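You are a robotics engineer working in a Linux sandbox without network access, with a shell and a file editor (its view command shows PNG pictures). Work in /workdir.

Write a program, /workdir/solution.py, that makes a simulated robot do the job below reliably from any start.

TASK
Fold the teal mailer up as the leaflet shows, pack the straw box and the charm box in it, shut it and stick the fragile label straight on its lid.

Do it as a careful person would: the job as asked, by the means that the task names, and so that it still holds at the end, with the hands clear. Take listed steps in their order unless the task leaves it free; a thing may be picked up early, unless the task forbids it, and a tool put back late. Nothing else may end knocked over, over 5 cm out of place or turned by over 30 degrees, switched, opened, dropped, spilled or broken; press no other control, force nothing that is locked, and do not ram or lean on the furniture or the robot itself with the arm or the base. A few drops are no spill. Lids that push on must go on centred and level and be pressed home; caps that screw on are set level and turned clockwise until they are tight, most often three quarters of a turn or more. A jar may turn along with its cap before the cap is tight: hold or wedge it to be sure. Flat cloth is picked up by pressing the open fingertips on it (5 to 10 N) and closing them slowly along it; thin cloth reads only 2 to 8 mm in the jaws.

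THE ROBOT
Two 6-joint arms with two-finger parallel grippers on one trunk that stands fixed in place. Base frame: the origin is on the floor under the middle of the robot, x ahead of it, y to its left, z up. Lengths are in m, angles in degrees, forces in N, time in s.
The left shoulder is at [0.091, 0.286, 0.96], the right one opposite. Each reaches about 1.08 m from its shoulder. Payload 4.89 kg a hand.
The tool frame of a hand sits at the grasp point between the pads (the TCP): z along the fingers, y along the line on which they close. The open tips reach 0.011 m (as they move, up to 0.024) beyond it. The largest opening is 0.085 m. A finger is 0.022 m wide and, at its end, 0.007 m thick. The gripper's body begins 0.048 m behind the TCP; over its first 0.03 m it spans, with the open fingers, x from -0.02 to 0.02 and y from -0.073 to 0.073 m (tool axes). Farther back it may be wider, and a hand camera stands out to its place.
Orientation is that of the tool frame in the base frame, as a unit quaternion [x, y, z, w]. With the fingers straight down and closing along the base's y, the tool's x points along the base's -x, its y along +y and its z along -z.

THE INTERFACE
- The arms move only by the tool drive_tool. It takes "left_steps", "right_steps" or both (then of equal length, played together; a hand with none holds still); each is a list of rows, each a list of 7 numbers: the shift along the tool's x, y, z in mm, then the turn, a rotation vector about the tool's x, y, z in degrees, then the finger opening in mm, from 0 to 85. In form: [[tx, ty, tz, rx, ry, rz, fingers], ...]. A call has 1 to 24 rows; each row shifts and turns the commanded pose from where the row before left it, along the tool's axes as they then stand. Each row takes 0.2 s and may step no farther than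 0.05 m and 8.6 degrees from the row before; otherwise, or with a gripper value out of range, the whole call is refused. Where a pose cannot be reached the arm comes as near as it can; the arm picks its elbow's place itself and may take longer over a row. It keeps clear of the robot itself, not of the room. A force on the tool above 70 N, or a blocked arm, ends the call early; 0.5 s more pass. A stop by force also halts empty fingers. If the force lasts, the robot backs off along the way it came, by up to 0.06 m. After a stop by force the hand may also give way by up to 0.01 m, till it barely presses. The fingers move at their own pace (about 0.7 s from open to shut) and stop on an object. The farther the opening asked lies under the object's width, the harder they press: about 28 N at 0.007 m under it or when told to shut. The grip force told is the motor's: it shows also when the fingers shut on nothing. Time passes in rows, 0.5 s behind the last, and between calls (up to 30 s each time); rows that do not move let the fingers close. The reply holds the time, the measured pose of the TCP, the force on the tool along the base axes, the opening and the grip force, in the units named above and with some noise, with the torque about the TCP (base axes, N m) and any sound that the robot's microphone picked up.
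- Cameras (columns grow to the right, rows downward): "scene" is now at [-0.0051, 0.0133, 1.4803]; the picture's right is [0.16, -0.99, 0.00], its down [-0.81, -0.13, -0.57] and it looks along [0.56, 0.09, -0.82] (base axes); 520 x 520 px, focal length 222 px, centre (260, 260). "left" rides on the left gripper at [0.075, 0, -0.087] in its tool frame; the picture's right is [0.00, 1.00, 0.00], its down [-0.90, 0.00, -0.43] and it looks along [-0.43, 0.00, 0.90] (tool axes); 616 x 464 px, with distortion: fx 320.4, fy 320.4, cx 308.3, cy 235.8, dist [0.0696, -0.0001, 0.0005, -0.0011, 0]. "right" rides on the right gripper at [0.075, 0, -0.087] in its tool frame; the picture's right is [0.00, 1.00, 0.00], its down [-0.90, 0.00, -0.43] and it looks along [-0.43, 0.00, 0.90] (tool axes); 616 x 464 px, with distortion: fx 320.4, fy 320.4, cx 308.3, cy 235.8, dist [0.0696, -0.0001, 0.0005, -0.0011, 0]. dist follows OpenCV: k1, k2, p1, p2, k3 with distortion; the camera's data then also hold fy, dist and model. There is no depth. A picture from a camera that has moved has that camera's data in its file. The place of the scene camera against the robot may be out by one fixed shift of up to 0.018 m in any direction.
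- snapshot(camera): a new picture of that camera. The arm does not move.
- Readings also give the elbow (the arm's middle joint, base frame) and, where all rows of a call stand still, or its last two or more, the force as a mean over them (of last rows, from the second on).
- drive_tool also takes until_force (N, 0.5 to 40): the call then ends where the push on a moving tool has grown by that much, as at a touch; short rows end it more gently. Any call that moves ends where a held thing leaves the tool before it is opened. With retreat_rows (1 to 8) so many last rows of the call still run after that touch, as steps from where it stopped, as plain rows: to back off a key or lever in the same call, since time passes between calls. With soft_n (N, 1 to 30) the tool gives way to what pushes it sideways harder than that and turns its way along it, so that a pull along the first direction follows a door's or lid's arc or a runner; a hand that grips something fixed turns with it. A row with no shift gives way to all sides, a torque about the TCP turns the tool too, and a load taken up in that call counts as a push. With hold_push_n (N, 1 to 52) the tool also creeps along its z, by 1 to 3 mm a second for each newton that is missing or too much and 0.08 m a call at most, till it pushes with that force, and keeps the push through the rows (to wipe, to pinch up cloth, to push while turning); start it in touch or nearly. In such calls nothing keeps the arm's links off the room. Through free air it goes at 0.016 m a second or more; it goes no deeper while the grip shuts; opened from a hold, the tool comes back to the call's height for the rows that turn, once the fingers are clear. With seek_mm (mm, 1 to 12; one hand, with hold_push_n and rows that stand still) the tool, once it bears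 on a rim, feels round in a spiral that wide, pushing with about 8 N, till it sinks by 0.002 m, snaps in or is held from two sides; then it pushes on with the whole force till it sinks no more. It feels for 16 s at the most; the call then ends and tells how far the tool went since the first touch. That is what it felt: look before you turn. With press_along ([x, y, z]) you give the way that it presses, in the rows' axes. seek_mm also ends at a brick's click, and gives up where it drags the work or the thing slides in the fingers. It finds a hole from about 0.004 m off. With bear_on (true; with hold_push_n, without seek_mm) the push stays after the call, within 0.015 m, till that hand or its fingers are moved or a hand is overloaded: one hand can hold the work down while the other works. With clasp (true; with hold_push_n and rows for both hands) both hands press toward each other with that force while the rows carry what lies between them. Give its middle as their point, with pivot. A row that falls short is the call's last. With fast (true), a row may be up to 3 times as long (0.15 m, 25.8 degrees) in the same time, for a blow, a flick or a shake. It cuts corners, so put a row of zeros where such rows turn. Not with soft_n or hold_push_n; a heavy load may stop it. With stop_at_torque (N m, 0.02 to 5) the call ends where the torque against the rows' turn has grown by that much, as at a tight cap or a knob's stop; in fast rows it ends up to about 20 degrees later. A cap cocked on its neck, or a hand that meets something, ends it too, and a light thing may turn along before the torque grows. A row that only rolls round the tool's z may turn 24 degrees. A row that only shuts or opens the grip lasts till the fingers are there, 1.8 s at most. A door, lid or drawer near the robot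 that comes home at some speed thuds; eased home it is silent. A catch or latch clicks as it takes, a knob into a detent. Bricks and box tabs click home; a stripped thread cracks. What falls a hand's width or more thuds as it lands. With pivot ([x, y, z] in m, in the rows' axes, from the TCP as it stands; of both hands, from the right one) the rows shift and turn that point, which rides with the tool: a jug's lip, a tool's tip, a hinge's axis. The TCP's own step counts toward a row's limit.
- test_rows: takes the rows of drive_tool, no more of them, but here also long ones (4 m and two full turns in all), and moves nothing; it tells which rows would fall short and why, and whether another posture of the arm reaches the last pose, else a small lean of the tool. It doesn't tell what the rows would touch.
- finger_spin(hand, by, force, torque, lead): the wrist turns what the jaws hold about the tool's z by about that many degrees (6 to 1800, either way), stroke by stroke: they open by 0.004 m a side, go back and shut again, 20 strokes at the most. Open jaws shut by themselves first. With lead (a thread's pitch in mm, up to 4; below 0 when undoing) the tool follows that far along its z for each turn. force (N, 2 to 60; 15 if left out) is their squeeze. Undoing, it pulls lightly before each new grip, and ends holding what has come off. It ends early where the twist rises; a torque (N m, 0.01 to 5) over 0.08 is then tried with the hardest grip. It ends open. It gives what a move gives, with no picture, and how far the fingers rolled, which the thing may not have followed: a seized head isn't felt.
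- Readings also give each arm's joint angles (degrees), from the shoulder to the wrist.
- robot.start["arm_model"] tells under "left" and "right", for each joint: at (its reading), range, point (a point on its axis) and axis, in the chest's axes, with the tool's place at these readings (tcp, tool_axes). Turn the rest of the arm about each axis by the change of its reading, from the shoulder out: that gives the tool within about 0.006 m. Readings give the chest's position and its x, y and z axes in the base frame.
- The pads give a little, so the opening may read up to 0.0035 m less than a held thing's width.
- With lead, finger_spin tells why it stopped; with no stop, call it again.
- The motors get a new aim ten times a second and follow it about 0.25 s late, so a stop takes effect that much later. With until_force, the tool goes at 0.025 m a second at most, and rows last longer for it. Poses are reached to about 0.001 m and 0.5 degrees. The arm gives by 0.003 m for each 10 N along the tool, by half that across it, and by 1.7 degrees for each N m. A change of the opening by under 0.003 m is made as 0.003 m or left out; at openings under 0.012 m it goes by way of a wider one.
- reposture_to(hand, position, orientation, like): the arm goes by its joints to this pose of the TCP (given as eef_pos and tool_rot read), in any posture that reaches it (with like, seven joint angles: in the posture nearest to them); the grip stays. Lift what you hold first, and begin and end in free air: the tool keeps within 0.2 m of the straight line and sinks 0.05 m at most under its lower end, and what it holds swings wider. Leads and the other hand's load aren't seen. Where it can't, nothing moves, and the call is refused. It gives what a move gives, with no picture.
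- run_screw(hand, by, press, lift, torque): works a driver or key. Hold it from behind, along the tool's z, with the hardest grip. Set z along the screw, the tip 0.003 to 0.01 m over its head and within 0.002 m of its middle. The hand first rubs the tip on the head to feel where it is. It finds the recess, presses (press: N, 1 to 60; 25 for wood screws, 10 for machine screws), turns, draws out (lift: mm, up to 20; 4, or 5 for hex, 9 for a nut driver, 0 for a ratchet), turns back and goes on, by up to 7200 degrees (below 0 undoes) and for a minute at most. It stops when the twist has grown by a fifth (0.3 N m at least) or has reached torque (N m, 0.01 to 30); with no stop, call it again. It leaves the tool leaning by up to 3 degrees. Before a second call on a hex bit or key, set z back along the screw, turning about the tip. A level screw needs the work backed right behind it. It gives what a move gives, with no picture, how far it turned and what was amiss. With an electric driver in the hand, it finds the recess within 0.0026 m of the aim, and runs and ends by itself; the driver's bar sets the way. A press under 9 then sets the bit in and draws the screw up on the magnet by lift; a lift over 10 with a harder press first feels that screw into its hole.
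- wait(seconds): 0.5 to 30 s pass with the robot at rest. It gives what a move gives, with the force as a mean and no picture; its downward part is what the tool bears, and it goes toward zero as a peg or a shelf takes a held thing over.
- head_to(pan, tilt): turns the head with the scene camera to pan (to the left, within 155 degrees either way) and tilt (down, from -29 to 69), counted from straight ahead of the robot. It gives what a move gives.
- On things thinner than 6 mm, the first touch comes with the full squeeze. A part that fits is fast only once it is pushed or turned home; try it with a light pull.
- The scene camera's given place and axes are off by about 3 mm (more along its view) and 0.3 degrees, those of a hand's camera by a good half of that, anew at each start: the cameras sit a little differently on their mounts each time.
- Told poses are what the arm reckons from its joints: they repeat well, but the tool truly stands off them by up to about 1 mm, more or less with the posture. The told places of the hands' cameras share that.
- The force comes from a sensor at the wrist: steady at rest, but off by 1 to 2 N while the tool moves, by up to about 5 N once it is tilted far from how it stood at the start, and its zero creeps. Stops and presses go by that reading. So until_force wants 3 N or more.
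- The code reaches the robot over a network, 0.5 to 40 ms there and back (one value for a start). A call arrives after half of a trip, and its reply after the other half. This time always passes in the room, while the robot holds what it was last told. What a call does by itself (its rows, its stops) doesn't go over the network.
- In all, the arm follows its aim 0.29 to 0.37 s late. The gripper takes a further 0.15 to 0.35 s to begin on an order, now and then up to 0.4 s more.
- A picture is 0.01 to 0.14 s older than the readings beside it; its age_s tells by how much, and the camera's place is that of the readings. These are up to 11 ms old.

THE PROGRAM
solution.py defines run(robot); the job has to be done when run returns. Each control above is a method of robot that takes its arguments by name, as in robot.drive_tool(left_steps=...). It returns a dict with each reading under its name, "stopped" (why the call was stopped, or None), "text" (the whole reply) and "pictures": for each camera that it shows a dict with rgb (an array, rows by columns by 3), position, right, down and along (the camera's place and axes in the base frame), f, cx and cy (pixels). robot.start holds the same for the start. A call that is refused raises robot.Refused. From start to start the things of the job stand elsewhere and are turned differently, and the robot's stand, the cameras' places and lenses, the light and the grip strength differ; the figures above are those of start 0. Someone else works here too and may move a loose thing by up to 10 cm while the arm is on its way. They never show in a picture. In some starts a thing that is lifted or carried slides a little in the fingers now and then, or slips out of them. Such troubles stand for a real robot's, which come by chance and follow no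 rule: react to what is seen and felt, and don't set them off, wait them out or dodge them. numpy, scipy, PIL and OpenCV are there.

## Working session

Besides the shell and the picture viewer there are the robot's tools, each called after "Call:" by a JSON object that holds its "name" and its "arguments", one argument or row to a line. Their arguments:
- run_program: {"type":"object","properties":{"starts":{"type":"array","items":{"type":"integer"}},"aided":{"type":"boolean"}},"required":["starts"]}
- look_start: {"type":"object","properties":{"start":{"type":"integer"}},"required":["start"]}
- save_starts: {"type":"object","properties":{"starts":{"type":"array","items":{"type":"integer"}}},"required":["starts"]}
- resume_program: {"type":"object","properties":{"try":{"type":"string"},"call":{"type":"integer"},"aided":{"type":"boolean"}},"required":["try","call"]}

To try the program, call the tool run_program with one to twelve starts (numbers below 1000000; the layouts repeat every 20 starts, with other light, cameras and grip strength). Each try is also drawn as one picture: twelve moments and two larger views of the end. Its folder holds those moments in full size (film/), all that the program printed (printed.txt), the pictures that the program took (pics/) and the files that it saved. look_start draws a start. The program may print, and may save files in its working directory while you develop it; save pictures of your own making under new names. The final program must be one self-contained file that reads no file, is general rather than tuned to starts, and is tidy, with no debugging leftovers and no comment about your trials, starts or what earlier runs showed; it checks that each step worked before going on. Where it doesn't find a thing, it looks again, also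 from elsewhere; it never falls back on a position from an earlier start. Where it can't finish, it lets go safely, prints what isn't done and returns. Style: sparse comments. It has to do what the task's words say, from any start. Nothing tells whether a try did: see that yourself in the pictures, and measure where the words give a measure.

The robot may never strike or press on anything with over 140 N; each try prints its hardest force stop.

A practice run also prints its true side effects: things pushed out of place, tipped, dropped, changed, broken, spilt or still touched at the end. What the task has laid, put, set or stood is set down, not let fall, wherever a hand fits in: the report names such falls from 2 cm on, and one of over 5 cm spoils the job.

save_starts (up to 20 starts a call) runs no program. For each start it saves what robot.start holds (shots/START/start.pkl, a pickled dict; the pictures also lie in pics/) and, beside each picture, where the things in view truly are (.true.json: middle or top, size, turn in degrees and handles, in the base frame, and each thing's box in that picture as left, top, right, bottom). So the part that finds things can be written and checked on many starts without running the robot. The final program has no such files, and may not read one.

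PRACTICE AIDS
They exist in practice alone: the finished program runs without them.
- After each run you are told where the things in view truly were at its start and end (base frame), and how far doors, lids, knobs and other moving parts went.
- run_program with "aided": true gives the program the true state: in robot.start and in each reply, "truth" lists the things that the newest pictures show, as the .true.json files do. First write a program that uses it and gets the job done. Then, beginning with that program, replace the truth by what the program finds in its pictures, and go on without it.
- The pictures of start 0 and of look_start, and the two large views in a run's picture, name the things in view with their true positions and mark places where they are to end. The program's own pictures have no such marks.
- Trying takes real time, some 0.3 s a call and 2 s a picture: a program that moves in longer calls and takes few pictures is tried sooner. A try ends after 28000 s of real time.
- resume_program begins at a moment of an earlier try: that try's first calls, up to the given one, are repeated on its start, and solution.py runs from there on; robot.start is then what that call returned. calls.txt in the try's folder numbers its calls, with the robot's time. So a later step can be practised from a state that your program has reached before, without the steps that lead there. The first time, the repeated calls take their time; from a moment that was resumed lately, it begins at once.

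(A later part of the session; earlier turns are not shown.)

```bash
cd /workdir && cat src/d_job.py src/f_fold.py
```

```text
TABLE = 740
UPRIGHT = tool()


def leaning(angle, azimuth, roll=0):
    """Tool axes that lean toward the azimuth (0 in front, 90 to the right), with the camera on the low side."""
    return turn(Z, azimuth) @ tool(front=angle, roll=roll)


def moved(waypoint, shift):
    return waypoint[0] + shift, *waypoint[1:]


def ramp(keys, steps):
    """The keys with more between them, so that no value changes by more than its step."""
    keys = np.array(keys, float)
    filled = [keys[0]]
    for a, b in zip(keys, keys[1:]):
        filled += list(np.linspace(a, b, int(np.ceil(np.max(np.abs(b - a) / steps))) + 1)[1:])
    return filled


def arc(waypoint_at, start, end, step=10):
    return [waypoint_at(angle) for angle in ramp([start, end], step)[1:]]


def perch(hand, height=200):
    """Where a hand waits and looks at the mailer."""
    return vec(SIGN[hand] * 205, -55, height), leaning(20, SIGN[hand] * 75), 0


class Job:
    """What is known of the table, and the moves that all steps share.

    A waypoint is a fingertip point, tool axes and an opening, in the mailer's frame unless another is given."""

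    def __init__(self, robot):
        self.rig = Rig(robot)
        self.cameras = {name: Camera(name in HANDS) for name in ("scene", *HANDS)}
        self.card = Card(Frame((650, 0, TABLE), -90), {})
        self.edge = None
        self.things = {}
        self.locked = {}
        self.ways_out = {}

    @property
    def frame(self):
        return self.card.frame

    def angle(self, *joints):
        return sum(self.card.angles.get(joint, 0) for joint in joints)

    def force(self, hand):
        return self.rig.force(hand) @ self.frame.axes

    def go(self, paths, frame=None, **options):
        poses = {hand: [(frame or self.frame).pose(*w) for w in (path if isinstance(path, list) else [path])]
                 for hand, path in paths.items()}
        self.drive(poses, **options)

    def drive(self, poses, **options):
        if not self.rig.move(poses, **options):
            raise Failed(self.rig.reply["stopped"] or "a pose is out of reach")

    def park(self, height=200):
        self.go({hand: perch(hand, height) for hand in HANDS if hand not in self.ways_out})

    def view(self, camera, picture=None):
        hands = [(self.rig.tip(hand), self.rig.pose(hand)[1], self.rig.opening(hand)) for hand in HANDS]
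        return View(picture or self.rig.picture(camera), self.cameras[camera], hands)

    def followed(self, views, expected, lost):
        """The card fitted to the views. `expected` gives the likely angle, least and most, of the folds that were worked."""
        folded = {joint: angle for joint, angle in self.card.angles.items() if abs(angle) > 6}
        card = Card(self.frame, {**folded, **{joint: span[0] for joint, span in expected.items()}, **self.locked})
        slack = {joint: 0.5 if joint in self.locked else 15 if joint in expected else 4 if joint in folded else 2
                 for joint in NAMES[1:]}
        if lost:
            card = card.searched(views[0], self.frame.yaw + np.arange(-40, 41, 5)).fitted(views[:1], {}, (12, 8, 4))
        card = card.fitted(views, slack)
        for joint, (_, least, most) in expected.items():
            card = card.scanned(views, joint, least, most)
        return card.fitted(views, slack, (8, 5, 3, 2))

    def look(self, *guesses):
        """Finds the mailer anew, by the guess at its folds that the pictures bear out best."""
        self.rig.resync([hand for hand in HANDS if hand not in self.ways_out])
        for height in (None, 290):
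            if height:
                self.park(height)
            views = [self.view(camera) for camera in self.cameras]
            for lost in (False, True):
                cards = [self.followed(views, expected, lost) for expected in guesses or [{}]]
                card = max(cards, key=lambda card: card.evidence(views))
                shown = card.support(views)
                if shown.sum() > max(30, 0.65 * len(shown)):
                    self.card = card
                    return views
        raise Failed("the mailer does not look as it should")

    def hold(self, hand, place, axes, opening, force, above=40, lean=0 * Z):
        """Presses the flat card on the table with the fingertips."""
        point = vec(*place, CARD + 11 * abs(axes[2, 0]) + (opening / 2 + 3.8) * abs(axes[2, 1]))
        self.go({hand: [(point + up * Z, axes, opening) for up in (above, 15, 5)]})
        zero = self.force(hand)
        loose = min(85, opening + 5) if opening else 0
        self.ways_out[hand] = [self.frame.pose(point + up * Z, axes, loose) for up in (0, 5, 40, 140)]
        push = -0.2 * force * (Z + axes[:, 2] * axes[2, 2])
        self.go({hand: [(point + part * push, axes, opening) for part in (0, 0.5, 1)]})
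        push -= (force * Z - lean - self.force(hand) + zero) * (0.25, 0.3, 0.4)
        self.go({hand: (point + push, axes, opening)})

    def pinch(self, hand, way_in, thickness):
        """Comes in along the waypoints, takes the wall that stands at the last, and bears down on it a little."""
        point, axes, opening = way_in[-1]
        self.go({hand: way_in[:-1]})
        self.go({hand: way_in[-1]}, step=20)
        self.ways_out[hand] = [self.frame.pose(point, axes, 0)] + [self.frame.pose(*w) for w in way_in[::-1]]
        self.go({hand: [(point, axes, 0)] * 2 + [(point - down * Z, axes, 0) for down in (2, 4)]})
        if abs(self.rig.opening(hand) - thickness) > 2.2:
            raise Failed("the wall is not in the jaws")

    def let_go(self, hand):
        if hand in self.ways_out:
            self.drive({hand: self.ways_out.pop(hand)})

    def withdraw(self):
        """Frees both hands from wherever they stopped and takes them back to their perches."""
        rig = self.rig
        for hand in sorted(HANDS, key=lambda h: h in self.ways_out):
            if hand in self.ways_out:
                rig.move({hand: self.ways_out.pop(hand)})
            else:
                rig.settle(hand)
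                if rig.opening(hand) > 2:
                    rig.grip(hand, min(85, rig.opening(hand) + 8))
                rig.move({hand: rig.shifted(hand, -50 * rig.aim[hand][1][:, 2])}, step=15)
            rig.move({hand: rig.shifted(hand, max(0, self.frame.origin[2] + 200 - rig.tip(hand)[2]) * Z)}, step=25)
        for hand in HANDS:
            rig.move({hand: self.frame.pose(*perch(hand))})

    def attempt(self, step, *arguments):
        """Runs a step; if it fails, frees the hands and tells why."""
        try:
            step(self, *arguments)
        except Failed as error:
            self.withdraw()
            return str(error)
        return None

    def ensure(self, what, step, done, *guesses):
        """Runs the step and looks, until it is seen to be done."""
        for _ in range(4):
            trouble = self.attempt(*step)
            self.look(*guesses)
            if done():
                return
        raise Failed(f"{what} ({trouble or 'it did not stay'})")


LID_TOP = 66


def wedge(crease, angles, offsets, depths, leans):
    """Waypoints by fold angle for a finger that leans to the front and has its face on the panel's free edge."""
    def at(angle, gap=0):
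        offset, depth, lean = (np.interp(angle, angles, values) for values in (offsets, depths, leans))
        axes = leaning(lean, 0)
        radius = crease.reach - depth * sin(min(angle + lean, 90)) + 11 * cos(angle + lean)
        return crease.behind(angle, radius, offset, axes) + crease.axes(angle)[0] * (gap - 1.5 * (angle < 40)), axes, 0
    return at


def break_back(job):
    """Holds the back wall down and lifts the floor by the overhanging front, so that the lid stands up a little."""
    at = wedge(Crease((0, 66.5, 1.5), -Y, 198, 104), (0, 60), (30, 30), (15, 15), (30, 15))
    axes = leaning(30, -90)
    job.go({"left": ((-25, 98, 120), axes, 35), "right": moved(at(0, 15), 120 * Z)})
    job.hold("left", (25, 98), axes, 35, 25, lean=-4 * Y)
    job.go({"right": moved(at(0, 15), 30 * Z)})
    job.go({"right": at(0, 15)}, until_force=8)
    job.go({"right": [at(0, 5), at(0), *arc(at, 0, 20, 3), *arc(at, 20, 62, 7)]})
    job.rig.wait(4)
    job.go({"right": [*arc(at, 62, 22), at(18, 25), ((70, -150, 150), UPRIGHT, 0), perch("right")]})
    job.let_go("left")
    job.park()
    hold_floor(job)


def hold_floor(job):
    if "right" not in job.ways_out:
        axes = leaning(44, 25)
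        job.go({"right": ((75, -46, 160), axes, 20)})
        job.hold("right", (75, -46), axes, 20, 20, above=70)


def raise_back(job):
    """Gets a finger under the tuck flap from the side and swings the lid over."""
    crease, start = Crease((0, 66.5, 1.5), Y, 253, 93), job.angle("back") - 8

    def at(angle, gap=0):
        radius, azimuth, offset = (np.interp(angle, (17, 50, 100), v) for v in ((226, 220, 212), (62, 90, 90), (82, 78, 75)))
        axes = leaning(45, -azimuth)
        return crease.behind(angle, radius, -offset, axes, gap), axes, 0

    hold_floor(job)
    job.go({"left": ((-220, 170, 200), leaning(30, -70), 0)})
    job.go({"left": [moved(at(start, 3), vec(-90, 0, 70)), moved(at(start, 3), -45 * X), at(start, 3)]}, step=25)
    job.go({"left": arc(at, start, 132, 7)})
    job.rig.wait(5)
    job.go({"left": [*arc(at, 132, 66), moved(at(62), -160 * X), perch("left")]})
    job.let_go("right")
    job.park()


def fold_front(job):
    """Folds the front wall till its ears meet the side walls, as card springs back by nearly half."""
    at = wedge(Crease((0, -66.5, 1.5), -Y, 65.5, 104), (0, 60, 80, 115), (28, 28, 40, 62), (15, 15, 16, 18), (28, 20, 20, 25))
    axes = leaning(30, -90)
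    job.go({"left": ((-20, 0, 140), axes, 0), "right": moved(at(0, 15), 140 * Z)})
    job.hold("left", (10, 28), axes, 0, 28, lean=-5 * Y)
    job.go({"right": moved(at(0, 15), 30 * Z)})
    job.go({"right": at(0, 15)}, until_force=8)
    job.go({"right": [at(0, 5), at(0), *arc(at, 0, 30, 5), *arc(at, 30, 130)]})
    job.go({"right": arc(at, 130, 145, 3)})
    job.rig.wait(6)
    job.go({"right": [*arc(at, 145, 70, 19), moved(at(68), -15 * Y), moved(at(68), vec(0, -15, 100)), perch("right")]})
    job.let_go("left")
    job.park()


def fold_back(job):
    """Tips the lid forward from behind, slides down to the back wall and folds that far past upright."""
    crease, start = Crease((0, 66.5, 1.5), Y, 253, 93), job.angle("back") - 8
    holder = leaning(6, 90)

    def at(angle, radius, lean=0, gap=0):
        axes = leaning(lean, -90, 2 * lean - 90)
        return crease.behind(angle, radius, -1.7 * lean, axes, gap), axes, 0

    behind, clear = at(start, 222, 45, 3), at(80, 222, 45, 3)
    job.go({"right": ((222, -10, 150), holder, 70), "left": ((-240, behind[0][1], 230), behind[1], 0)})
    job.hold("right", (220, 0), holder, 70, 28)
    job.go({"left": [moved(behind, -45 * X), behind]}, step=25)
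    job.go({"left": [at(*key) for key in ramp([(start, 222, 45), (100, 222, 45), (130, 230, 0), (130, 52, 0)], (7, 17, 4))]})
    job.go({"left": [at(angle, 52) for angle in ramp([130, 163], 4.2)]})
    job.rig.wait(6)
    keys = [(163, 52, 0), (130, 52, 0), (125, 230, 0), (100, 222, 45), (80, 222, 45)]
    job.go({"left": [*(at(*key) for key in ramp(keys, (10, 90, 4))), clear, moved(clear, -150 * X), perch("left")]})
    job.let_go("right")
    job.park()


def hold_front(job, hand):
    if hand in job.ways_out:
        return
    if job.ways_out:
        job.let_go(OTHER[hand])
        job.park()
        job.look({"front": (83, 70, 95)})

    def at(tilt, height, opening):
        rot = turn(X, tilt)
        return vec(SIGN[hand] * 45, -66.5, 1.5) + rot @ (height * Z), rot @ leaning(25, SIGN[hand] * 90), opening

    job.pinch(hand, [at(np.clip(90 - job.angle("front"), 0, 14), height, 44) for height in (150, 80, 46, 36)], CARD)
    job.go({hand: at(-1, 32, 0)}, twist=4)
    job.ways_out[hand] = [job.frame.pose(*at(0, *key)) for key in ((36, 0), (36, 36), (46, 36), (80, 36), (150, 36))]


def fold_ear(job, hand, wall):
    """Sweeps an ear in with a fingertip while the other hand holds the front wall."""
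    g, end = SIGN[hand], -1 if wall == "front" else 1
    crease = Crease((g * 104.8, end * 66.5, 1.5), g * X, 63, 70, -end * Y)
    hold_front(job, OTHER[hand])

    def at(angle, radius, height, right, front, gap=0):
        axes = tool(g * right, front)
        return crease.behind(angle, radius, height, axes, gap), axes, 0

    if wall == "front":
        keys = [(-15, 46, 30, 0, 10), (0, 46, 30, 0, 10), (90, 46, 32, 0, 0), (163, 50, 30, 0, 0)]
        first = at(*keys[0], gap=6)
        job.go({hand: [moved(first, 120 * Z), moved(first, 15 * Z), first]})
    else:
        keys = [(-42, 52, 16, 35, 0), (0, 54, 15, 35, 5), (30, 54, 16, 32, 15), (90, 50, 24, 18, 22), (125, 50, 22, 6, 24),
                (168, 52, 14, 0, 24)]
        first = at(*keys[0], gap=6)
        job.go({hand: [((g * 235, 20, 150), first[1], 0), moved(first, vec(g * 70, 0, 85)), moved(first, vec(g * 12, 0, 15)), first]})
    path = [at(*key) for key in ramp(keys, (10, 9, 9, 7, 7))]
    job.go({hand: path})
    job.rig.wait(5)
    between_ears = vec(g * 205, 0, 200), leaning(20, g * 90), 0
    job.go({hand: [*path[-2:-7:-2], moved(path[-6], 50 * Z), moved(path[-6], vec(0, -end * 20, 110)), between_ears]})


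def tuck_point(job, x, depth):
    """The point of the standing tuck flap that lies so far under its top edge, and the flap's tilt."""
    index = NAMES.index("tuck")
    point = job.frame.local(job.card.rots[index] @ vec(x, 320 - depth, 0) + job.card.shifts[index])
    return point, turn(X, job.angle("back", "lid", "tuck") - 90)


def hold_tuck(job, hand):
    g = SIGN[hand]
    point, tilt = tuck_point(job, g * 40, 33)
    axes = tilt @ leaning(25, g * 90)
    job.pinch(hand, [(vec(g * 200, 0, 290), axes, 45), (point - 90 * axes[:, 2] + 10 * Z, axes, 45),
                     (point - 45 * axes[:, 2], axes, 45), (point, axes, 45)], CARD)


def set_back(job, hand, angle):
    """Takes the lid by its top and leans the back wall to that angle."""
    hold_tuck(job, hand)
    hinge, swing = job.frame.world((0, 66.5, 1.5)), angle - job.angle("back")

    def swung(pose, part=1):
        rot = turn(job.frame.axes[:, 0], swing * part)
        return hinge + rot @ (pose[0] - hinge), rot @ pose[1], pose[2]

    way_out = job.ways_out[hand]
    job.drive({hand: [swung(way_out[0], part) for part in np.linspace(0, 1, 5)]})
    job.rig.wait(2)
    job.ways_out[hand] = [swung(pose) for pose in way_out[:-1]] + way_out[-1:]
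    job.let_go(hand)
    job.park()


def hold_side(job, hand):
    if hand in job.ways_out:
        return
    if job.ways_out:
        job.let_go(OTHER[hand])
        job.park()
        job.look()
    job.pinch(hand, [(vec(SIGN[hand] * 105, 0, up), UPRIGHT, 26) for up in (150, 80, 38)], 9.7)


def pry(job, hand, y):
    """Lifts the flat inner wall by pushing on its cut edge and swinging that up."""
    g = SIGN[hand]
    axes, crease = leaning(0, g * 90), Crease((g * 177, y, 0), g * X, 66.5, 61)
    level = 0

    def at(angle, bite):
        return crease.base + (crease.reach - bite) * crease.axes(angle)[0] + 11 * crease.out + level * Z, axes, 0

    beside = at(0, -7)
    job.go({hand: [moved(beside, up * Z) for up in (100, 20, 4)]})
    zero = job.force(hand)
    job.go({hand: [moved(beside, up * Z) for up in (1, -1)]})
    level = np.clip(((job.force(hand) - zero)[2] - 2) / 2.5 - 1, -2.5, 2)
    bite = 6
    job.go({hand: [at(0, b) for b in (-3, 0, 3, bite)]})
    for _ in range(4):
        push = (job.force(hand) - zero) @ crease.out
        if push > 14:
            break
        bite += min(4, (15 - push) / 1.8)
        job.go({hand: at(0, bite)})
    job.go({hand: [*arc(lambda a: at(a, bite), 0, 16, 2.7), *arc(lambda a: at(a, bite), 16, 55, 5.6)]})
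    job.rig.wait(3)
    job.go({hand: [*arc(lambda a: at(a, bite), 55, 30, 9), at(30, -4), at(27, -14), moved(at(30, -14), 70 * Z), perch(hand)]})


def side(hand):
    return [f"{hand} {part}" for part in ("outer", "top", "inner")]


def lies_flat(job, hand):
    return job.angle(f"{hand} outer") < 25


def roll_side(job, hand):
    """Stands the outer wall up, then rolls the inner wall over the ears between the open jaws and squeezes."""
    g, y = SIGN[hand], -5

    def under(outer, inner, radius, gap=0):
        lean, swing, offset = (np.interp(outer, (10, 50), values) for values in ((40, 45), (15, 0), (-42, y)))
        axes, mirror = turn(Z, -g * swing) @ tool(g * lean), vec(g, 1, 1)
        rot, shift = spread({"right outer": outer, "right top": inner / 4})["right top"]
        crease = Crease(mirror * (rot @ vec(180, 0, 0) + shift), mirror * rot[:, 0], 63.5, 61, mirror * rot[:, 2])
        return crease.behind(inner * 3 / 4, radius, offset, axes, gap), axes, 0

    def astride(top, inner, radius, opening=None):
        total = top + inner
        lean = min(45, (180 - total) / 2)
        normal, across, back = vec(cos(total), sin(total)), vec(cos(lean), -sin(lean)), vec(sin(lean), cos(lean))
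        touch = vec(108.3, 66.5) + 6.7 * vec(-sin(top), cos(top)) + radius * vec(-sin(total), cos(total)) + 1.5 * normal
        if opening is None:
            opening = max(9.7, (109.8 - touch[0]) / cos(lean)) if total >= 90 else 31
        touch -= min(0, -3.8 * across @ normal, (2 * back - 7.5 * across) @ normal) * normal
        x, z = touch + opening / 2 * across
        return vec(g * x, y, z), tool(g * lean), opening

    def jaws(opening, z, lean=0, wall=109.8):
        return vec(g * (wall - opening / 2), y, z), tool(g * lean), opening

    def propping(outer, opening, lean):
        x, z = vec(109.8, 1.5) + 46 * vec(cos(outer), sin(outer)) - opening / 2 * vec(cos(lean), -sin(lean))
        return vec(g * x, y, z), tool(g * lean), opening

    keys = [(8, 35, 14), (50, 40, 14), (96, 40, 14), (72, 48, 30), (72, 50, 46), (72, 86, 46)]
    if lies_flat(job, hand):
        start = min(24, job.angle(*side(hand)) + 1)
        first = under(0, start, 52, 2)
        job.go({hand: [moved(first, vec(g * 14, 0, up)) for up in (90, 30)]})
        job.go({hand: [moved(first, vec(g * 14, 0, 2)), first]}, step=15)
        # sliding toward the crease under load would fold the inner wall instead, so the finger steps back to go deeper
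        for leg in ([(0, start, 52), (4, 42, 45), (88, 45, 45)], [(88, 45, 45), (38, 30, 45), (38, 30, 13), (90, 32, 13)]):
            job.go({hand: [under(*key) for key in ramp(leg, (7, 6, 16))]})
        job.go({hand: [astride(8, 30, 13, opening) for opening in (10, 20, 31)]})
    else:
        start, keys = (job.angle(f"{hand} outer") - 8, 85, 45), keys[2:]
        job.go({hand: [moved(propping(*start), vec(g * out, 0, out)) for out in (70, 70, 30, 0)]})
        job.go({hand: [propping(*key) for key in ramp([start, (89, 85, 45), (90, 21, 22)], (6, 4, 4))]})
    for leg in zip(keys, keys[1:]):
        job.go({hand: [astride(*key) for key in ramp(leg, (6, 6, 4))[1:]]})
    job.go({hand: [jaws(27, 24, 3), jaws(28.5, 24, -4, 112.4)]})
    job.go({hand: [jaws(opening, 26.8 - opening / 10, -4, 112.4) for opening in (25, 22, 19, 16, 13)]})
    job.go({hand: [(*jaws(9.7, 25)[:2], 0)] * 2})
    if not 7 < job.rig.opening(hand) < 13:
        raise Failed("the wall is not in the jaws")
    job.rig.grip(hand, 13)


def seat_side(job, hand, clicks):
    """Presses the wall's top down with the palm till both tabs click; the jaws only guide, as a firm grip would not slide."""
    rig, axes, x, opening = job.rig, tool(front=33), SIGN[hand] * 105.3, 8.8
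    for depth in (-6, -8, -8, -11, -11, -11):
        for _ in range(3):
            job.go({hand: ((x, 30, 21), axes, 14)})
            rig.grip(hand, opening)
            if rig.squeeze(hand) > 20:
                opening += 0.3
            elif rig.squeeze(hand) < 8 and rig.opening(hand) > 10.1:
                opening -= 0.4
            else:
                break
        job.go({hand: [((x, 30, z), axes, rig.aim[hand][2]) for z in (*np.linspace(17, depth, 8), depth, depth, 4, 11)]})
        if rig.clicks >= clicks:
            break
    job.go({hand: [((x, 30, 14), axes, 16), ((x, 30, 22), axes, 26), ((x, 0, 75), axes, 26), ((x, -30, 130), axes, 26), perch(hand)]})


def fold_wing(job, hand):
    """Sweeps a lid wing in with a fingertip while the other hand holds the lid's top."""
    g = SIGN[hand]
    hold_tuck(job, OTHER[hand])
    crease = Crease((g * 97.3, job.frame.local(job.card.outlines()[NAMES.index("lid")].mean(0))[1], 140), g * X, 56.7, 50, -Y)

    def at(angle, radius, front, gap=0):
        axes = tool(g * 35, front)
        return crease.behind(angle, radius, 0, axes, gap), axes, 0

    path = [at(*key) for key in ramp([(-10, 44, 0), (90, 44, 0), (130, 46, 5), (168, 48, 10)], (10, 9, 7))]
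    first = at(-10, 44, 0, 6)
    job.go({hand: [((g * 250, 30, 190), first[1], 0), moved(first, vec(g * 80, 0, 40)), moved(first, vec(g * 30, 0, 10)), first]})
    job.go({hand: path})
    job.rig.wait(6)
    job.go({hand: [*path[-2:-10:-2], moved(path[-10], vec(g * 30, 0, 10)), perch(hand, 260)]})
    job.let_go(OTHER[hand])
    job.park(260)


def nearer_hand(job):
    return "left" if job.frame.origin[1] > 0 else "right"


def fold_tuck(job):
    """Presses on the tuck flap's top edge with a flat fingertip until it buckles forward, and folds it down."""
    hand = nearer_hand(job)
    hinge, start = tuck_point(job, 0, 58.8)[0], job.angle("back", "lid", "tuck") - 90

    def at(angle, gap=0, lid=0):
        if angle < 90:
            reach = vec(0, -58.8 * sin(angle), 58.8 * cos(angle) + 1.5 * sin(angle))
        else:
            reach = vec(0, -11 - 47 * sin(angle), 47 * cos(angle) + 1.5)
        return hinge + reach + vec(0, -129.7 * sin(lid), 129.7 * (cos(lid) - 1) + gap), UPRIGHT, 0

    job.go({hand: [((SIGN[hand] * 150, 10, 290), UPRIGHT, 0), at(start, 25), at(start, 3)]})
    opening = [(0, 0, 0), (0, -3, 0), (3, -3, 2), (6, -3, 4), (10, -3, 5), (16, -2, 4), (21, -2, 3), (26, -2, 2), (31, -2, 1)]
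    job.go({hand: [at(max(angle, start), gap, lid) for angle, gap, lid in opening]})
    job.go({hand: arc(at, max(start, 30), 118, 7.5)})
    job.rig.wait(5)
    job.go({hand: [*arc(at, 118, 60, 20), at(60, 30), perch(hand, 330)]})
    job.park(330)


def shut(job):
    """Steers the tuck flap inside the front wall in the V of the open jaws, with a fingertip behind the box as a stop."""
    hand = nearer_hand(job)
    g, opening = SIGN[hand], 50
    way_in = [(vec(-g * x, y, z), tool(-g * 45), 0) for x, y, z in ((200, 70, 150), (138, 92, 52), (88, 92, 22), (88, 80, 22))]
    job.go({OTHER[hand]: way_in})
    job.ways_out[OTHER[hand]] = [job.frame.pose(*w) for w in way_in[::-1]]
    hinge = vec(-g * 70, 66.5, 66.5)

    def die(lid, tuck, lean):
        along, across = vec(0, sin(lean), -cos(lean)), vec(0, cos(lean), sin(lean))
        knee = hinge + 129.7 * vec(0, -sin(lid), cos(lid)) + 1.5 / cos(tuck / 2) * vec(0, cos(lid + tuck / 2), sin(lid + tuck / 2))
        rear, front = np.tan(np.radians([lid - lean, 180 - lid - tuck + lean]))
        depth = opening / (rear + front)
        return knee + depth * along + (depth * rear - opening / 2) * across, turn(X, lean) @ leaning(0, g * 90), opening

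    def press(lid, lean=0):
        touch = hinge + 84.7 * vec(0, -sin(lid), cos(lid)) + 1.5 * vec(0, cos(lid), sin(lid))
        return touch - opening / 2 * vec(0, cos(lean), sin(lean)), turn(X, lean) @ leaning(0, g * 90), opening

    keys = ramp([(0, 102, 0), (30, 100, 0), (55, 112, 20), (62, 115, 25), (69, 114, 25)], 4)
    keys = [key for key in keys if key[0] > job.angle("lid") - 6]
    if keys:
        lid, tuck, lean = keys[0]
        first = die(lid, 91, lean)
        way_in = [(first[0] + 2 * Y - up * first[1][:, 2], *first[1:]) for up in (65, 35, 15, 0)]
        job.go({hand: [((g * 100, 20, 280), first[1], opening), *way_in[:2]]})
        job.go({hand: [*way_in[2:], moved(die(lid, tuck, lean), Y)]})
        job.go({hand: [*(die(*key) for key in keys[1:]), *(press(*key) for key in ((69, 20), (70, 12), (72, 5)))]})
    else:
        job.go({hand: [moved(press(70), vec(g * 150, 0, 80)), moved(press(70), 40 * Z)]})
    job.go({hand: [press(lid) for lid in (76, 80, 84, 88, 90, 92, 94)]})
    job.rig.wait(8)
    if job.frame.local(job.rig.tip(hand))[2] > LID_TOP + 3.5:
        raise Failed("the lid does not go down")
    job.go({hand: [press(lid) for lid in (90, 85, 80, 70, 55)]})
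    job.let_go(OTHER[hand])
    job.park()
```

```bash
cd /workdir && cat src/c_sight.py src/e_place.py
```

```text
def corners(xs, ys, zs):
    return np.array([(x, y, z) for x in xs for y in ys for z in zs], float)


def hand_parts(opening):
    """Convex pieces of a hand, in tool axes from between the fingertips."""
    parts = [corners((-56, 42), (-45, 45), (-100, -300)), corners((-22, 22), (-40, 40), (-58, -100)),
             corners((40, 102), (-20, 20), (-104, -142))]
    for g in (-1, 1):
        pad = corners((-12, 12), (g * opening / 2, g * (opening / 2 + 9)), (1, -24))
        joint = corners((-15, 15), (g * opening / 2.5, g * (opening * 0.62 + 23)), (-42,))
        parts += [np.r_[pad, joint], np.r_[joint, corners((-16, 16), (0, g * (64 + opening / 7)), (-84, -98))]]
    return parts


class Camera:
    """What is learnt of a camera: its shift and turn from the told place, and its colour cast."""

    def __init__(self, on_hand):
        self.mount, self.cast, self.greys = np.zeros(6), np.ones(3, np.float32), 2000
        self.slack = [1.5] * 3 + [0.15] * 3 if on_hand else [10] * 3 + [0.3] * 3
        self.noise = 1.3 if on_hand else 3.5

    def balanced(self, rgb):
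        top = rgb.max(2)
        grey = rgb[(rgb.min(2) > 0.72 * top) & (top > 60) & (top < 240)]
        if len(grey) > self.greys:
            self.cast, self.greys = np.median(grey / grey.mean(1, keepdims=True), axis=0), len(grey)
        return rgb / self.cast


class View:
    """One picture, undistorted and white-balanced, with the hands masked out."""

    def __init__(self, picture, camera, hands):
        self.camera = camera
        self.told = 1000 * vec(*picture["position"]), np.column_stack([picture[k] for k in ("right", "down", "along")])
        self.focal, self.centre = vec(picture["f"], picture.get("fy", picture["f"])), vec(picture["cx"], picture["cy"])
        lens = np.array([[self.focal[0], 0, self.centre[0]], [0, self.focal[1], self.centre[1]], [0, 0, 1]])
        framed = np.dstack([picture["rgb"], np.full(picture["rgb"].shape[:2], 255)]).astype(np.float32)
        framed = cv2.undistort(framed, lens, vec(*picture.get("dist", [0] * 5)))
        rgb = camera.balanced(cv2.GaussianBlur(framed[..., :3], (0, 0), 0.7))
        self.rgb, self.hsv = rgb, cv2.cvtColor(rgb / 255, cv2.COLOR_RGB2HSV)
        self.chroma = np.maximum(rgb[..., 1:].min(2) - rgb[..., 0], 0)
        self.teal = ((self.chroma > 0.27 * (rgb[..., 1] + 8)) & (np.abs(self.hsv[..., 0] - 182) < 14)).astype(np.float32)
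        blind = (framed[..., 3] < 250).astype(np.uint8)
        for tip, rot, opening in hands:
            for part in hand_parts(opening):
                points = tip + part @ rot.T
                if self.local(points)[:, 2].min() > 5:
                    outline = cv2.convexHull(self.project(points).astype(np.int32))
                    cv2.fillConvexPoly(blind, outline, 1)
        self.clear = 1 - cv2.dilate(blind, np.ones((5, 5), np.uint8)).astype(np.float32)

    def eye(self):
        (place, axes), mount = self.told, self.camera.mount
        return place + axes @ mount[:3], axes @ Rotation.from_rotvec(mount[3:], degrees=True).as_matrix()

    def local(self, points):
        place, axes = self.eye()
        return (points - place) @ axes

    def project(self, points):
        local = self.local(points)
        return local[..., :2] / np.maximum(local[..., 2:], 1) * self.focal + self.centre

    def rays(self, pixels):
        flat = (pixels - self.centre) / self.focal
        return np.concatenate([flat, np.ones_like(flat[..., :1])], -1) @ self.eye()[1].T

    def onto(self, pixels, height):
        """Where these pixels lie on the level plane at that height."""
        place, rays = self.eye()[0], self.rays(pixels)
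        return place + rays * (height - place[2]) / np.minimum(rays[..., 2:], -0.05)

    @staticmethod
    def sample(image, pixels):
        return cv2.remap(image, pixels.astype(np.float32), None, cv2.INTER_LINEAR)

    def plan(self, image, xs, ys, height):
        """The image as seen from straight above, for things at that height; rows follow xs, columns ys."""
        return self.sample(image, self.project(np.dstack(np.meshgrid(xs, ys, [height], indexing="ij"))))

    def scale(self, points):
        return self.focal[0] / np.maximum(self.local(points)[:, 2], 30)

    def nearest_steps(self, points, pixels, normals, reach):
        """Where teal ends along each normal, within `reach` mm: pixels off, whether it does, and pixels searched."""
        spans = np.minimum(np.hypot(2, reach * self.scale(points)), 40)
        offsets = np.arange(-int(spans.max()) - 3, int(spans.max()) + 4)
        line = pixels[:, None] + offsets[:, None] * normals[:, None]
        chroma, teal, clear = (self.sample(image, line) for image in (self.chroma, self.teal, self.clear))
        slope = (chroma[:, :-4] + chroma[:, 1:-3] - chroma[:, 3:-1] - chroma[:, 4:]) / 2
        strength = (slope / np.maximum(chroma[:, :-4], 12) * teal[:, :-4] * clear[:, 4:])[:, 1:-1]
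        away = np.abs(offsets[3:-3]) / spans[:, None]
        rows, best = np.arange(len(pixels)), np.argmax(strength * (1 - 0.4 * away) - 9 * (away > 1), 1)
        before, at, after = (slope[rows, best + k] for k in range(3))
        fine = np.clip((before - after) / np.minimum(2 * (before + after - 2 * at), -1e-3), -1, 1)
        return offsets[3:-3][best] + fine, strength[rows, best] > 0.3, spans


def card_model():
    """For each panel its bounding planes with their colours, and points along its rim with the way out."""
    solids, rim = [], []
    for index, (name, (parent, crease, out, outline)) in enumerate(PANELS.items()):
        creases = [(c, o) for n, (p, c, o, _) in PANELS.items() if p and name in (n, p)]
        points = np.array([vec(*p, 0) for p in outline])
        planes = [(*Z, CARD / 2, True), (*-Z, CARD / 2, True)]
        for a, b in zip(points, np.roll(points, -1, 0)):
            normal = np.cross(unit(b - a), Z)
            normal *= np.sign(normal @ (a - points.mean(0)))
            planes.append((*normal, normal @ a, any(abs((a - vec(*c, 0)) @ o) + abs((b - a) @ o) < 0.1 for c, o in creases)))
            count = int(np.linalg.norm(b - a) / 7)
            rim += [(index, *(a + (b - a) * (k + 0.5) / count), *unit(b - a), *normal) for k in range(count)]
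        solids.append(np.array(planes, float))
    rim = np.array(rim)
    return solids, rim[:, 0].astype(int), rim[:, 1:4], rim[:, 4:7], rim[:, 7:]


SOLIDS, RIM_PANEL, RIM_POINT, RIM_ALONG, RIM_OUT = card_model()
NAMES = list(PANELS)


def lineage(name):
    return [name, *lineage(PANELS[name][0])] if name else []


CARRIES = np.array([[joint in lineage(name) for joint in NAMES] for name in NAMES])


class Card:
    """The mailer as it stands: the frame of its floor and the angle of each fold."""

    def __init__(self, frame, angles):
        self.frame, self.angles = frame, dict(angles)
        placed = spread(angles)
        self.rots = np.array([frame.axes @ placed[name][0] for name in NAMES])
        self.shifts = np.array([frame.world(placed[name][1]) for name in NAMES])

    def outlines(self):
        return [np.array([(*p, 0) for p in PANELS[name][3]]) @ rot.T + shift
                for name, rot, shift in zip(NAMES, self.rots, self.shifts)]

    def cast(self, eye, rays):
        """Depth at which each ray meets the card, and whether it meets teal there rather than a cut edge."""
        depth, teal = np.full(len(rays), np.inf), np.zeros(len(rays), bool)
        for planes, rot, shift in zip(SOLIDS, self.rots, self.shifts):
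            normals = planes[:, :3] @ rot.T
            slopes = rays @ normals.T + 1e-12
            meets = (planes[:, 3] - normals @ (eye - shift)) / slopes
            entries = np.where(slopes < 0, meets, -np.inf)
            entry = entries.max(1)
            hit = (entry < np.where(slopes > 0, meets, np.inf).min(1)) & (entry < depth) & (entry > 0)
            depth[hit], teal[hit] = entry[hit], planes[entries[hit].argmax(1), 4]
        return depth, teal

    def edges(self, view):
        """Rim points at which the view should show teal ending: panel, point, pixel, and the way out in the picture."""
        panels, eye, rots = RIM_PANEL, view.eye()[0], self.rots[RIM_PANEL]
        points, along, out = (np.einsum("nij,nj->ni", rots, v) for v in (RIM_POINT, RIM_ALONG, RIM_OUT))
        points = points + self.shifts[panels]
        points += CARD / 2 * rots[:, :, 2] * np.sign(np.sum((eye - points) * rots[:, :, 2], 1, keepdims=True))
        pixels = view.project(points)
        normals = (view.project(points + along) - pixels) @ [[0, 1], [-1, 0]]
        normals *= np.sign(np.sum(normals * (view.project(points + out) - pixels), 1, keepdims=True))
        normals /= np.linalg.norm(normals, axis=1, keepdims=True) + 1e-9
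        clear = view.sample(view.clear, pixels[None])[0] > 0.99
        panels, points, pixels, normals = (v[clear] for v in (panels, points, pixels, normals))
        depth, teal = self.cast(eye, view.rays(np.r_[pixels - 2 * normals, pixels + 1.5 * normals]))
        nearer = view.local(points)[:, 2] - depth.reshape(2, -1)
        inside, outside = teal.reshape(2, -1)
        keep = inside & ~outside & (nearer.max(0, initial=-np.inf) < 8 + 0.03 * view.local(points)[:, 2])
        return panels[keep], points[keep], pixels[keep], normals[keep]

    def support(self, views):
        """For each rim point that should show, whether it does."""
        shown = [np.zeros(0, bool)]
        for view in views:
            _, points, pixels, normals = self.edges(view)
            if len(pixels):
                shown.append(view.nearest_steps(points, pixels, normals, 2)[1])
        return np.concatenate(shown)

    def evidence(self, views):
        """How much of the outline shows, less what is missing; rim points that overlap in a picture count once."""
        total = 0
        for view in views:
            _, points, pixels, normals = self.edges(view)
            if len(pixels):
                shown = view.nearest_steps(points, pixels, normals, 2)[1]
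                cells = pixels // (9 * view.scale(self.frame.origin[None]))
                total += len(np.unique(cells[shown], axis=0)) - 3 * len(np.unique(cells[~shown], axis=0))
        return total

    def scanned(self, views, joint, low, high):
        """The same card with that fold at the angle which the views bear out best."""
        cards = [self] + [Card(self.frame, {**self.angles, joint: angle}) for angle in np.arange(low, high + 1, 3.5)]
        return max(cards, key=lambda card: card.evidence(views) + 4 * (card is self))

    def equations(self, view, reach, cameras):
        """How far each rim point is off, how that changes with frame, folds and mounts, and how far was searched.

        All are in units of the point's noise."""
        panels, points, pixels, normals = self.edges(view)
        if not len(pixels):
            return np.zeros((0, 6 + len(NAMES) + 6 * len(cameras)))
        misses, found, spans = view.nearest_steps(points, pixels, normals, reach)
        pull = np.stack([np.sum((view.project(points + step) - pixels) * normals, 1) for step in np.eye(3)], 1)

        def twist(pivot):
            return np.radians(np.cross(points - pivot, pull))

        columns = [*pull.T, twist(self.frame.origin)[:, 2]]
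        for index, (_, crease, out, _) in enumerate(PANELS.values()):
            rot = self.rots[index]
            columns.append(CARRIES[panels, index] * (twist(rot @ vec(*crease, 0) + self.shifts[index]) @ rot @ np.cross(out, Z)))
        eye, axes = view.eye()
        for camera in cameras:
            columns += list(-np.c_[pull @ axes, twist(eye) @ axes].T * (camera is view.camera))
        noise = np.hypot(view.camera.noise, view.scale(points))
        return (np.array([*columns, misses, spans]) / noise).T[found]

    def fitted(self, views, slack, reaches=(14, 9, 5, 3, 2), cameras=()):
        """The card that fits the views best; `slack` tells how far each value may be off. Sets `cameras` right too."""
        mounts, values = [camera.mount for camera in cameras], ["x", "y", "z", "yaw", *NAMES]
        slack = {"x": 20, "y": 20, "yaw": 10, **slack}
        prior = 1 / np.concatenate([[slack.get(n, 0.01) for n in values], *(c.slack for c in cameras)]) ** 2
        card, moved = self, np.concatenate([np.zeros(4 + len(NAMES)), *mounts])
        for reach in reaches:
            table = np.vstack([card.equations(view, reach, cameras) for view in views])
            slopes, misses, spans = table[:, :-2], table[:, -2], table[:, -1]
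            change = np.zeros(len(prior))
            for part in np.geomspace(1, 0.35, 5):
                weights = 0.6 / (1 + ((misses - slopes @ change) / (part * spans)) ** 2) ** 2
                normal = slopes.T * weights @ slopes + np.diag(prior)
                change = np.linalg.solve(normal, slopes.T * weights @ misses - prior * moved)
            moved += change
            for mount, value in zip(mounts, moved[4 + len(NAMES):].reshape(-1, 6)):
                mount[:] = value
            card = Card(Frame(self.frame.origin + moved[:3], self.frame.yaw + moved[3]),
                        {n: self.angles.get(n, 0) + d for n, d in zip(NAMES[1:], moved[5:]) if n in self.angles or n in slack})
        return card

    def searched(self, view, yaws):
        """The same card at the place and turn on the table at which its outline covers the teal best."""
        height, cell = self.frame.origin[2], 5
        xs, ys, reach = np.arange(0, 1500, cell), np.arange(-950, 950, cell), 450 // cell
        teal = view.plan(np.where(view.clear, view.teal, 0.3).astype(np.float32), xs, ys, height)
        best = -np.inf, None
        for yaw in yaws:
            shape = np.zeros((2 * reach + 1,) * 2, np.float32)
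            for outline in Card(Frame(self.frame.origin, yaw), self.angles).outlines():
                cells = (view.onto(view.project(outline), height) - self.frame.origin)[:, 1::-1] / cell + reach
                cv2.fillConvexPoly(shape, np.round(cells).astype(np.int32), 1)
            scores = cv2.filter2D(teal - 0.4, -1, 2 * shape - cv2.dilate(shape, np.ones((9, 9))))
            row, column = np.unravel_index(scores.argmax(), scores.shape)
            best = max(best, (scores.max(), (xs[row], ys[column], yaw)), key=lambda b: b[0])
        x, y, yaw = best[1]
        return Card(Frame((x, y, height), yaw), self.angles)


def greens(view):
    r, g, b = cv2.split(cv2.GaussianBlur(view.rgb, (0, 0), 0.6))
    return [np.minimum(g - b, g - r) / (g + 10) > level for level in (0.1, 0.15, 0.21)]


def purples(view):
    r, g, b = cv2.split(cv2.GaussianBlur(view.rgb, (0, 0), 0.6))
    return [np.minimum(b - g, 2 * r - 1.6 * g) / (b + 10) > level for level in (0.12, 0.2, 0.28)]


def oranges(view):
    hue, saturation, value = cv2.split(view.hsv)
    red, yellow = np.abs(wrap(hue - 28)) < 42, np.abs(hue - 56) < 10
    return [(red & (saturation > level) | yellow & (saturation > 0.4)) & (value > least)
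            for level, least in ((0.27, 0.72), (0.45, 0.6), (0.66, 0.38), (0.72, 0.2))]


THINGS = {"straw box": (greens, (150, 45, 18)), "charm box": (purples, (70, 50, 20)), "label": (oranges, (90, 90, 0))}
FEEDER_TOP = 75
FEEDER = corners((-60, 60), (-21, 97), (0,))


def block(size):
    return corners((-size[0] / 2, size[0] / 2), (-size[1] / 2, size[1] / 2), (0, size[2]))


def patches(masks):
    for mask in masks:
        mask = cv2.morphologyEx(mask.astype(np.uint8), cv2.MORPH_OPEN, np.ones((3, 3)))
        numbers, _ = ndimage.label(cv2.dilate(mask, np.ones((5, 5))))
        for number in np.flatnonzero(np.bincount(numbers[mask > 0]) > 40):
            yield np.argwhere((numbers == number) & (mask > 0))[:, ::-1]


def matched(sights, shape, start):
    """The shape's frame that fits its patch in each view, and the misfit (under 1 is a match).

    With one view the shape only slides and turns from `start`; with more it also rises and tilts."""
    ways = np.array([(cos(a), sin(a)) for a in range(0, 360, 6)]).T
    extents = np.concatenate([(pixels @ ways).max(0) + 0.4 for _, pixels in sights])

    def placed(change):
        x, y, yaw, z, *tilt = np.pad(change, (0, 6 - len(change)))
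        return Frame(start.origin + (x, y, z), start.yaw + yaw, start.tilt + tilt)

    def misses(change):
        return np.concatenate([(view.project(placed(change).world(shape)) @ ways).max(0) for view, _ in sights]) - extents

    fit = least_squares(misses, np.zeros(3 if len(sights) == 1 else 6), loss="soft_l1", max_nfev=40)
    frame, (view, pixels) = placed(fit.x), sights[0]
    area = cv2.contourArea(cv2.convexHull(view.project(frame.world(shape)).astype(np.float32)))
    return frame, np.abs(fit.fun).mean() / (1.2 + np.sqrt(area) / 50) + (len(pixels) < 0.4 * area)


def best_match(matches):
    frame, misfit = min(matches, key=lambda match: match[1], default=(None, 1))
    return frame if misfit < 1 else None


def candidates(view, name, foot):
    """Patches of about the thing's colour and size, each with a rough frame."""
    colours, size = THINGS[name]
    for pixels in patches(colours(view)):
        centre, (across, along), angle = cv2.minAreaRect(view.onto(pixels, foot + size[2])[:, :2].astype(np.float32))
        if 0.6 < max(across, along) / size[0] < 1.6 and view.sample(view.clear, pixels[None, :30000]).mean() > 0.8:
            yaw = wrap(angle + 90 * (along > across) + 90, 90 if size[0] == size[1] else 180) - 90
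            yield pixels, Frame((*centre, foot), yaw)


def locate(view, name, foot):
    """The frame of a thing that lies flat with its foot at that height, or None if the view does not show it whole."""
    return best_match(matched([(view, pixels)], block(THINGS[name][1]), rough) for pixels, rough in candidates(view, name, foot))


def triangulate(views, name, near):
    """The frame of a thing that may lie tilted or on top of something, from two views."""
    first, second = ([(pixels, rough) for pixels, rough in candidates(view, name, near[2])
                      if np.linalg.norm(rough.origin - near) < 70] for view in views)
    return best_match(matched(list(zip(views, (pixels, other))), block(THINGS[name][1]), Frame(rough.origin, rough.yaw, tilt))
                      for pixels, rough in first for other, _ in second for tilt in ((0, 20), (0, -20)))


def table_edge(view, frame):
    """How far ahead of the robot the table begins: the first long, straight step in brightness before the mailer."""
    xs, ys = frame.origin[0] - np.arange(0.0, 400), frame.origin[1] + np.arange(-450, 451, 10)
    height = frame.origin[2]
    light = np.log(view.plan(view.rgb.sum(2), xs, ys, height) + 30)
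    bare = view.plan(view.clear * (1 - cv2.dilate(view.teal, np.ones((5, 5)))), xs, ys, height) > 0.99
    slopes = np.ma.array(ndimage.gaussian_filter1d(light, 2, 0, order=1), mask=~bare)
    strength = np.abs(np.ma.median(slopes, 1).filled(0)) * (bare.sum(1) > 12)
    peaks = np.flatnonzero((strength == ndimage.maximum_filter1d(strength, 11)) & (strength > 0.55 * strength.max()))
    return xs[peaks[0]] if len(peaks) else None


OVERHANG_AT = 105


def survey(job):
    """Finds the flat mailer, the table's edge and the loose things, and sets the scene camera right."""
    rig = job.rig
    scene = job.view("scene", rig.robot.start["pictures"]["scene"])
    for height in (240, 290, 200):
        card = job.card.searched(scene, np.arange(-270, 90, 5))
        above = Frame((np.clip(card.frame.origin[0] + 30, 550, 800), card.frame.origin[1], TABLE), -90)
        job.go({hand: ((SIGN[hand] * 240, 0, height), UPRIGHT, 0) for hand in HANDS}, above)
        views = {camera: job.view(camera) for camera in job.cameras}
        scene, near = views["scene"], [views[hand] for hand in HANDS]
        card = card.searched(scene, card.frame.yaw + np.arange(-40, 41, 5)).fitted([scene], {}, (12, 8, 4))
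        card = card.fitted(near, {"z": 10}, (25, 16, 10, 5, 3))
        if card.support(near).mean() > 0.75:
            job.card = card.fitted([scene, *near], {"z": 3}, (8, 5, 3, 2, 2), [scene.camera])
            job.edge = table_edge(scene, job.frame)
            for name in THINGS:
                spot(job, name, [*near, scene])
            if job.edge and len(job.things) == len(THINGS):
                return
    raise Failed("the mailer, the boxes and the label were not all found")


def foot(job, name):
    return job.frame.origin[2] + FEEDER_TOP * (name == "label")


def spot(job, name, views):
    for view in views:
        frame = locate(view, name, foot(job, name))
        if frame:
            job.things[name] = frame
            return frame
    return None


def footprint(job, name):
    points = job.things[name].world(FEEDER if name == "label" else block(THINGS[name][1]))
    return cv2.convexHull(points[:, :2].astype(np.float32))[:, 0]


def room_at(job, point):
    return -max(cv2.pointPolygonTest(footprint(job, name), tuple(point[:2]), True) for name in THINGS)


def working_place(job):
    """Square to the table, with the front wall over its edge and room for the hands on both sides."""
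    least, most = -200, 200
    for name in THINGS:
        ys, room = footprint(job, name)[:, 1], 310 if name == "label" else 280
        if ys.mean() < job.frame.origin[1]:
            least = max(least, ys.max() + room)
        else:
            most = min(most, ys.min() - room)
    y = np.clip(0, least, most) if least < most else (least + most) / 2
    return Frame((job.edge + OVERHANG_AT, y, job.frame.origin[2]), -90)


def route(job, goal, notches):
    """Frames along the bowed way to the goal that keeps the blank farthest from the other things."""
    start, cell = job.frame, 4
    free = np.ones((400, 500), np.uint8)
    for name in THINGS:
        cv2.fillConvexPoly(free, (footprint(job, name)[:, ::-1] / cell + (250, 0)).astype(np.int32), 0)
    room = cell * (ndimage.distance_transform_edt(free) - ndimage.distance_transform_edt(1 - free))

    def frames(bow):
        return [Frame(start.origin + (goal.origin - start.origin) * t + 4 * t * (1 - t) * bow,
                      start.yaw + wrap(goal.yaw - start.yaw) * t) for t in np.linspace(0, 1, 13)[1:]]

    def cost(bow):
        total = np.linalg.norm(bow) + 10 * max(bow[0], 0)
        for frame in frames(bow):
            cells = frame.world(RIM_POINT)[:, :2] / cell + (0, 250)
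            total += max(0, 25 - ndimage.map_coordinates(room, cells.T, order=1, mode="nearest").min()) ** 2
            total += max(0, job.edge + 15 - frame.world(notches)[:, 0].min()) ** 2
        return total

    return frames(min((vec(x, y, 0) for x in range(-60, 21, 20) for y in range(-75, 76, 15)), key=cost))


def slide(job):
    """Cages the blank between two fingertips in opposite notches and slides it to the working place."""
    turning = 1 if wrap(job.frame.yaw + 90) < 0 else -1
    way = max((turning, -turning), key=lambda w: min(18, *(room_at(job, job.frame.world((g * 177, g * w * 80.5, 0))) for g in (-1, 1))))
    notch = {hand: SIGN[hand] * vec(177, way * 80.5, 0) for hand in HANDS}
    aside = {hand: SIGN[hand] * vec(5, way * 5, 0) for hand in HANDS}
    for height in (110, 60):
        job.go({hand: (notch[hand] + aside[hand] + height * Z, UPRIGHT, 0) for hand in HANDS})
    before = job.frame
    views = job.look()
    for name in THINGS:
        spot(job, name, views[::-1])
    if np.linalg.norm(job.frame.origin - before.origin) > 25:
        raise Failed("the mailer was moved")
    job.go({hand: [(notch[hand] + aside[hand] + up * Z, UPRIGHT, 0) for up in (40, 15, 6)] for hand in HANDS})
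    zero = {hand: job.force(hand) for hand in HANDS}
    depth = dict.fromkeys(HANDS, -1.5)
    for _ in range(8):
        loose = [hand for hand in HANDS if (job.force(hand) - zero[hand])[2] < 2]
        if not loose:
            break
        depth.update({hand: depth[hand] + 1.5 for hand in loose})
        job.go({hand: (notch[hand] + aside[hand] - depth[hand] * Z, UPRIGHT, 0) for hand in loose})
    heights = [job.rig.tip(hand)[2] + (job.force(hand) - zero[hand])[2] / 8 for hand in HANDS]
    if loose or np.ptp(heights) > 2.5:
        raise Failed("a fingertip is not on the table")
    job.go({hand: (notch[hand] - depth[hand] * Z, UPRIGHT, 0) for hand in HANDS}, step=5)
    goal = working_place(job)
    slack = goal.origin - job.frame.origin
    frames = route(job, Frame(goal.origin + np.clip(slack, -6, 6), goal.yaw), np.array(list(notch.values())))
    job.drive({hand: [f.pose(notch[hand] - depth[hand] * Z, UPRIGHT) for f in frames] for hand in HANDS}, step=15)
    job.go({hand: [(notch[hand] + aside[hand] + up * Z, UPRIGHT, 0) for up in (0, 20, 110)] for hand in HANDS}, frames[-1])
    job.card = Card(Frame((*goal.origin[:2], np.mean(heights)), goal.yaw), job.card.angles)
    job.park()


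def in_place(job):
    goal = working_place(job)
    ahead, aside, _ = job.frame.origin - goal.origin
    return -12 < ahead < 8 and abs(aside) < 15 and abs(wrap(job.frame.yaw - goal.yaw)) < 5


def calibrate(job):
    """Sets the cameras right from views of the flat blank with the hands rolled different ways."""
    views = [job.view(camera) for camera in job.cameras]
    for x, y, azimuth in ((150, 40, 170), (150, 20, 60), (190, -40, -40)):
        job.go({hand: ((SIGN[hand] * x, y, 170), leaning(0, SIGN[hand] * azimuth), 0) for hand in HANDS}, twist=8.5)
        views += [job.view(hand) for hand in HANDS]
    job.park()
    cameras = list(job.cameras.values())
    before = [camera.mount.copy() for camera in cameras]
    card = job.card.fitted(views, {}, (8, 5, 3, 2, 2), cameras)
    if min(card.support([view]).mean() for view in views) > 0.7:
        job.card = card
        return True
    for camera, mount in zip(cameras, before):
        camera.mount = mount
    job.look()
    return False
```

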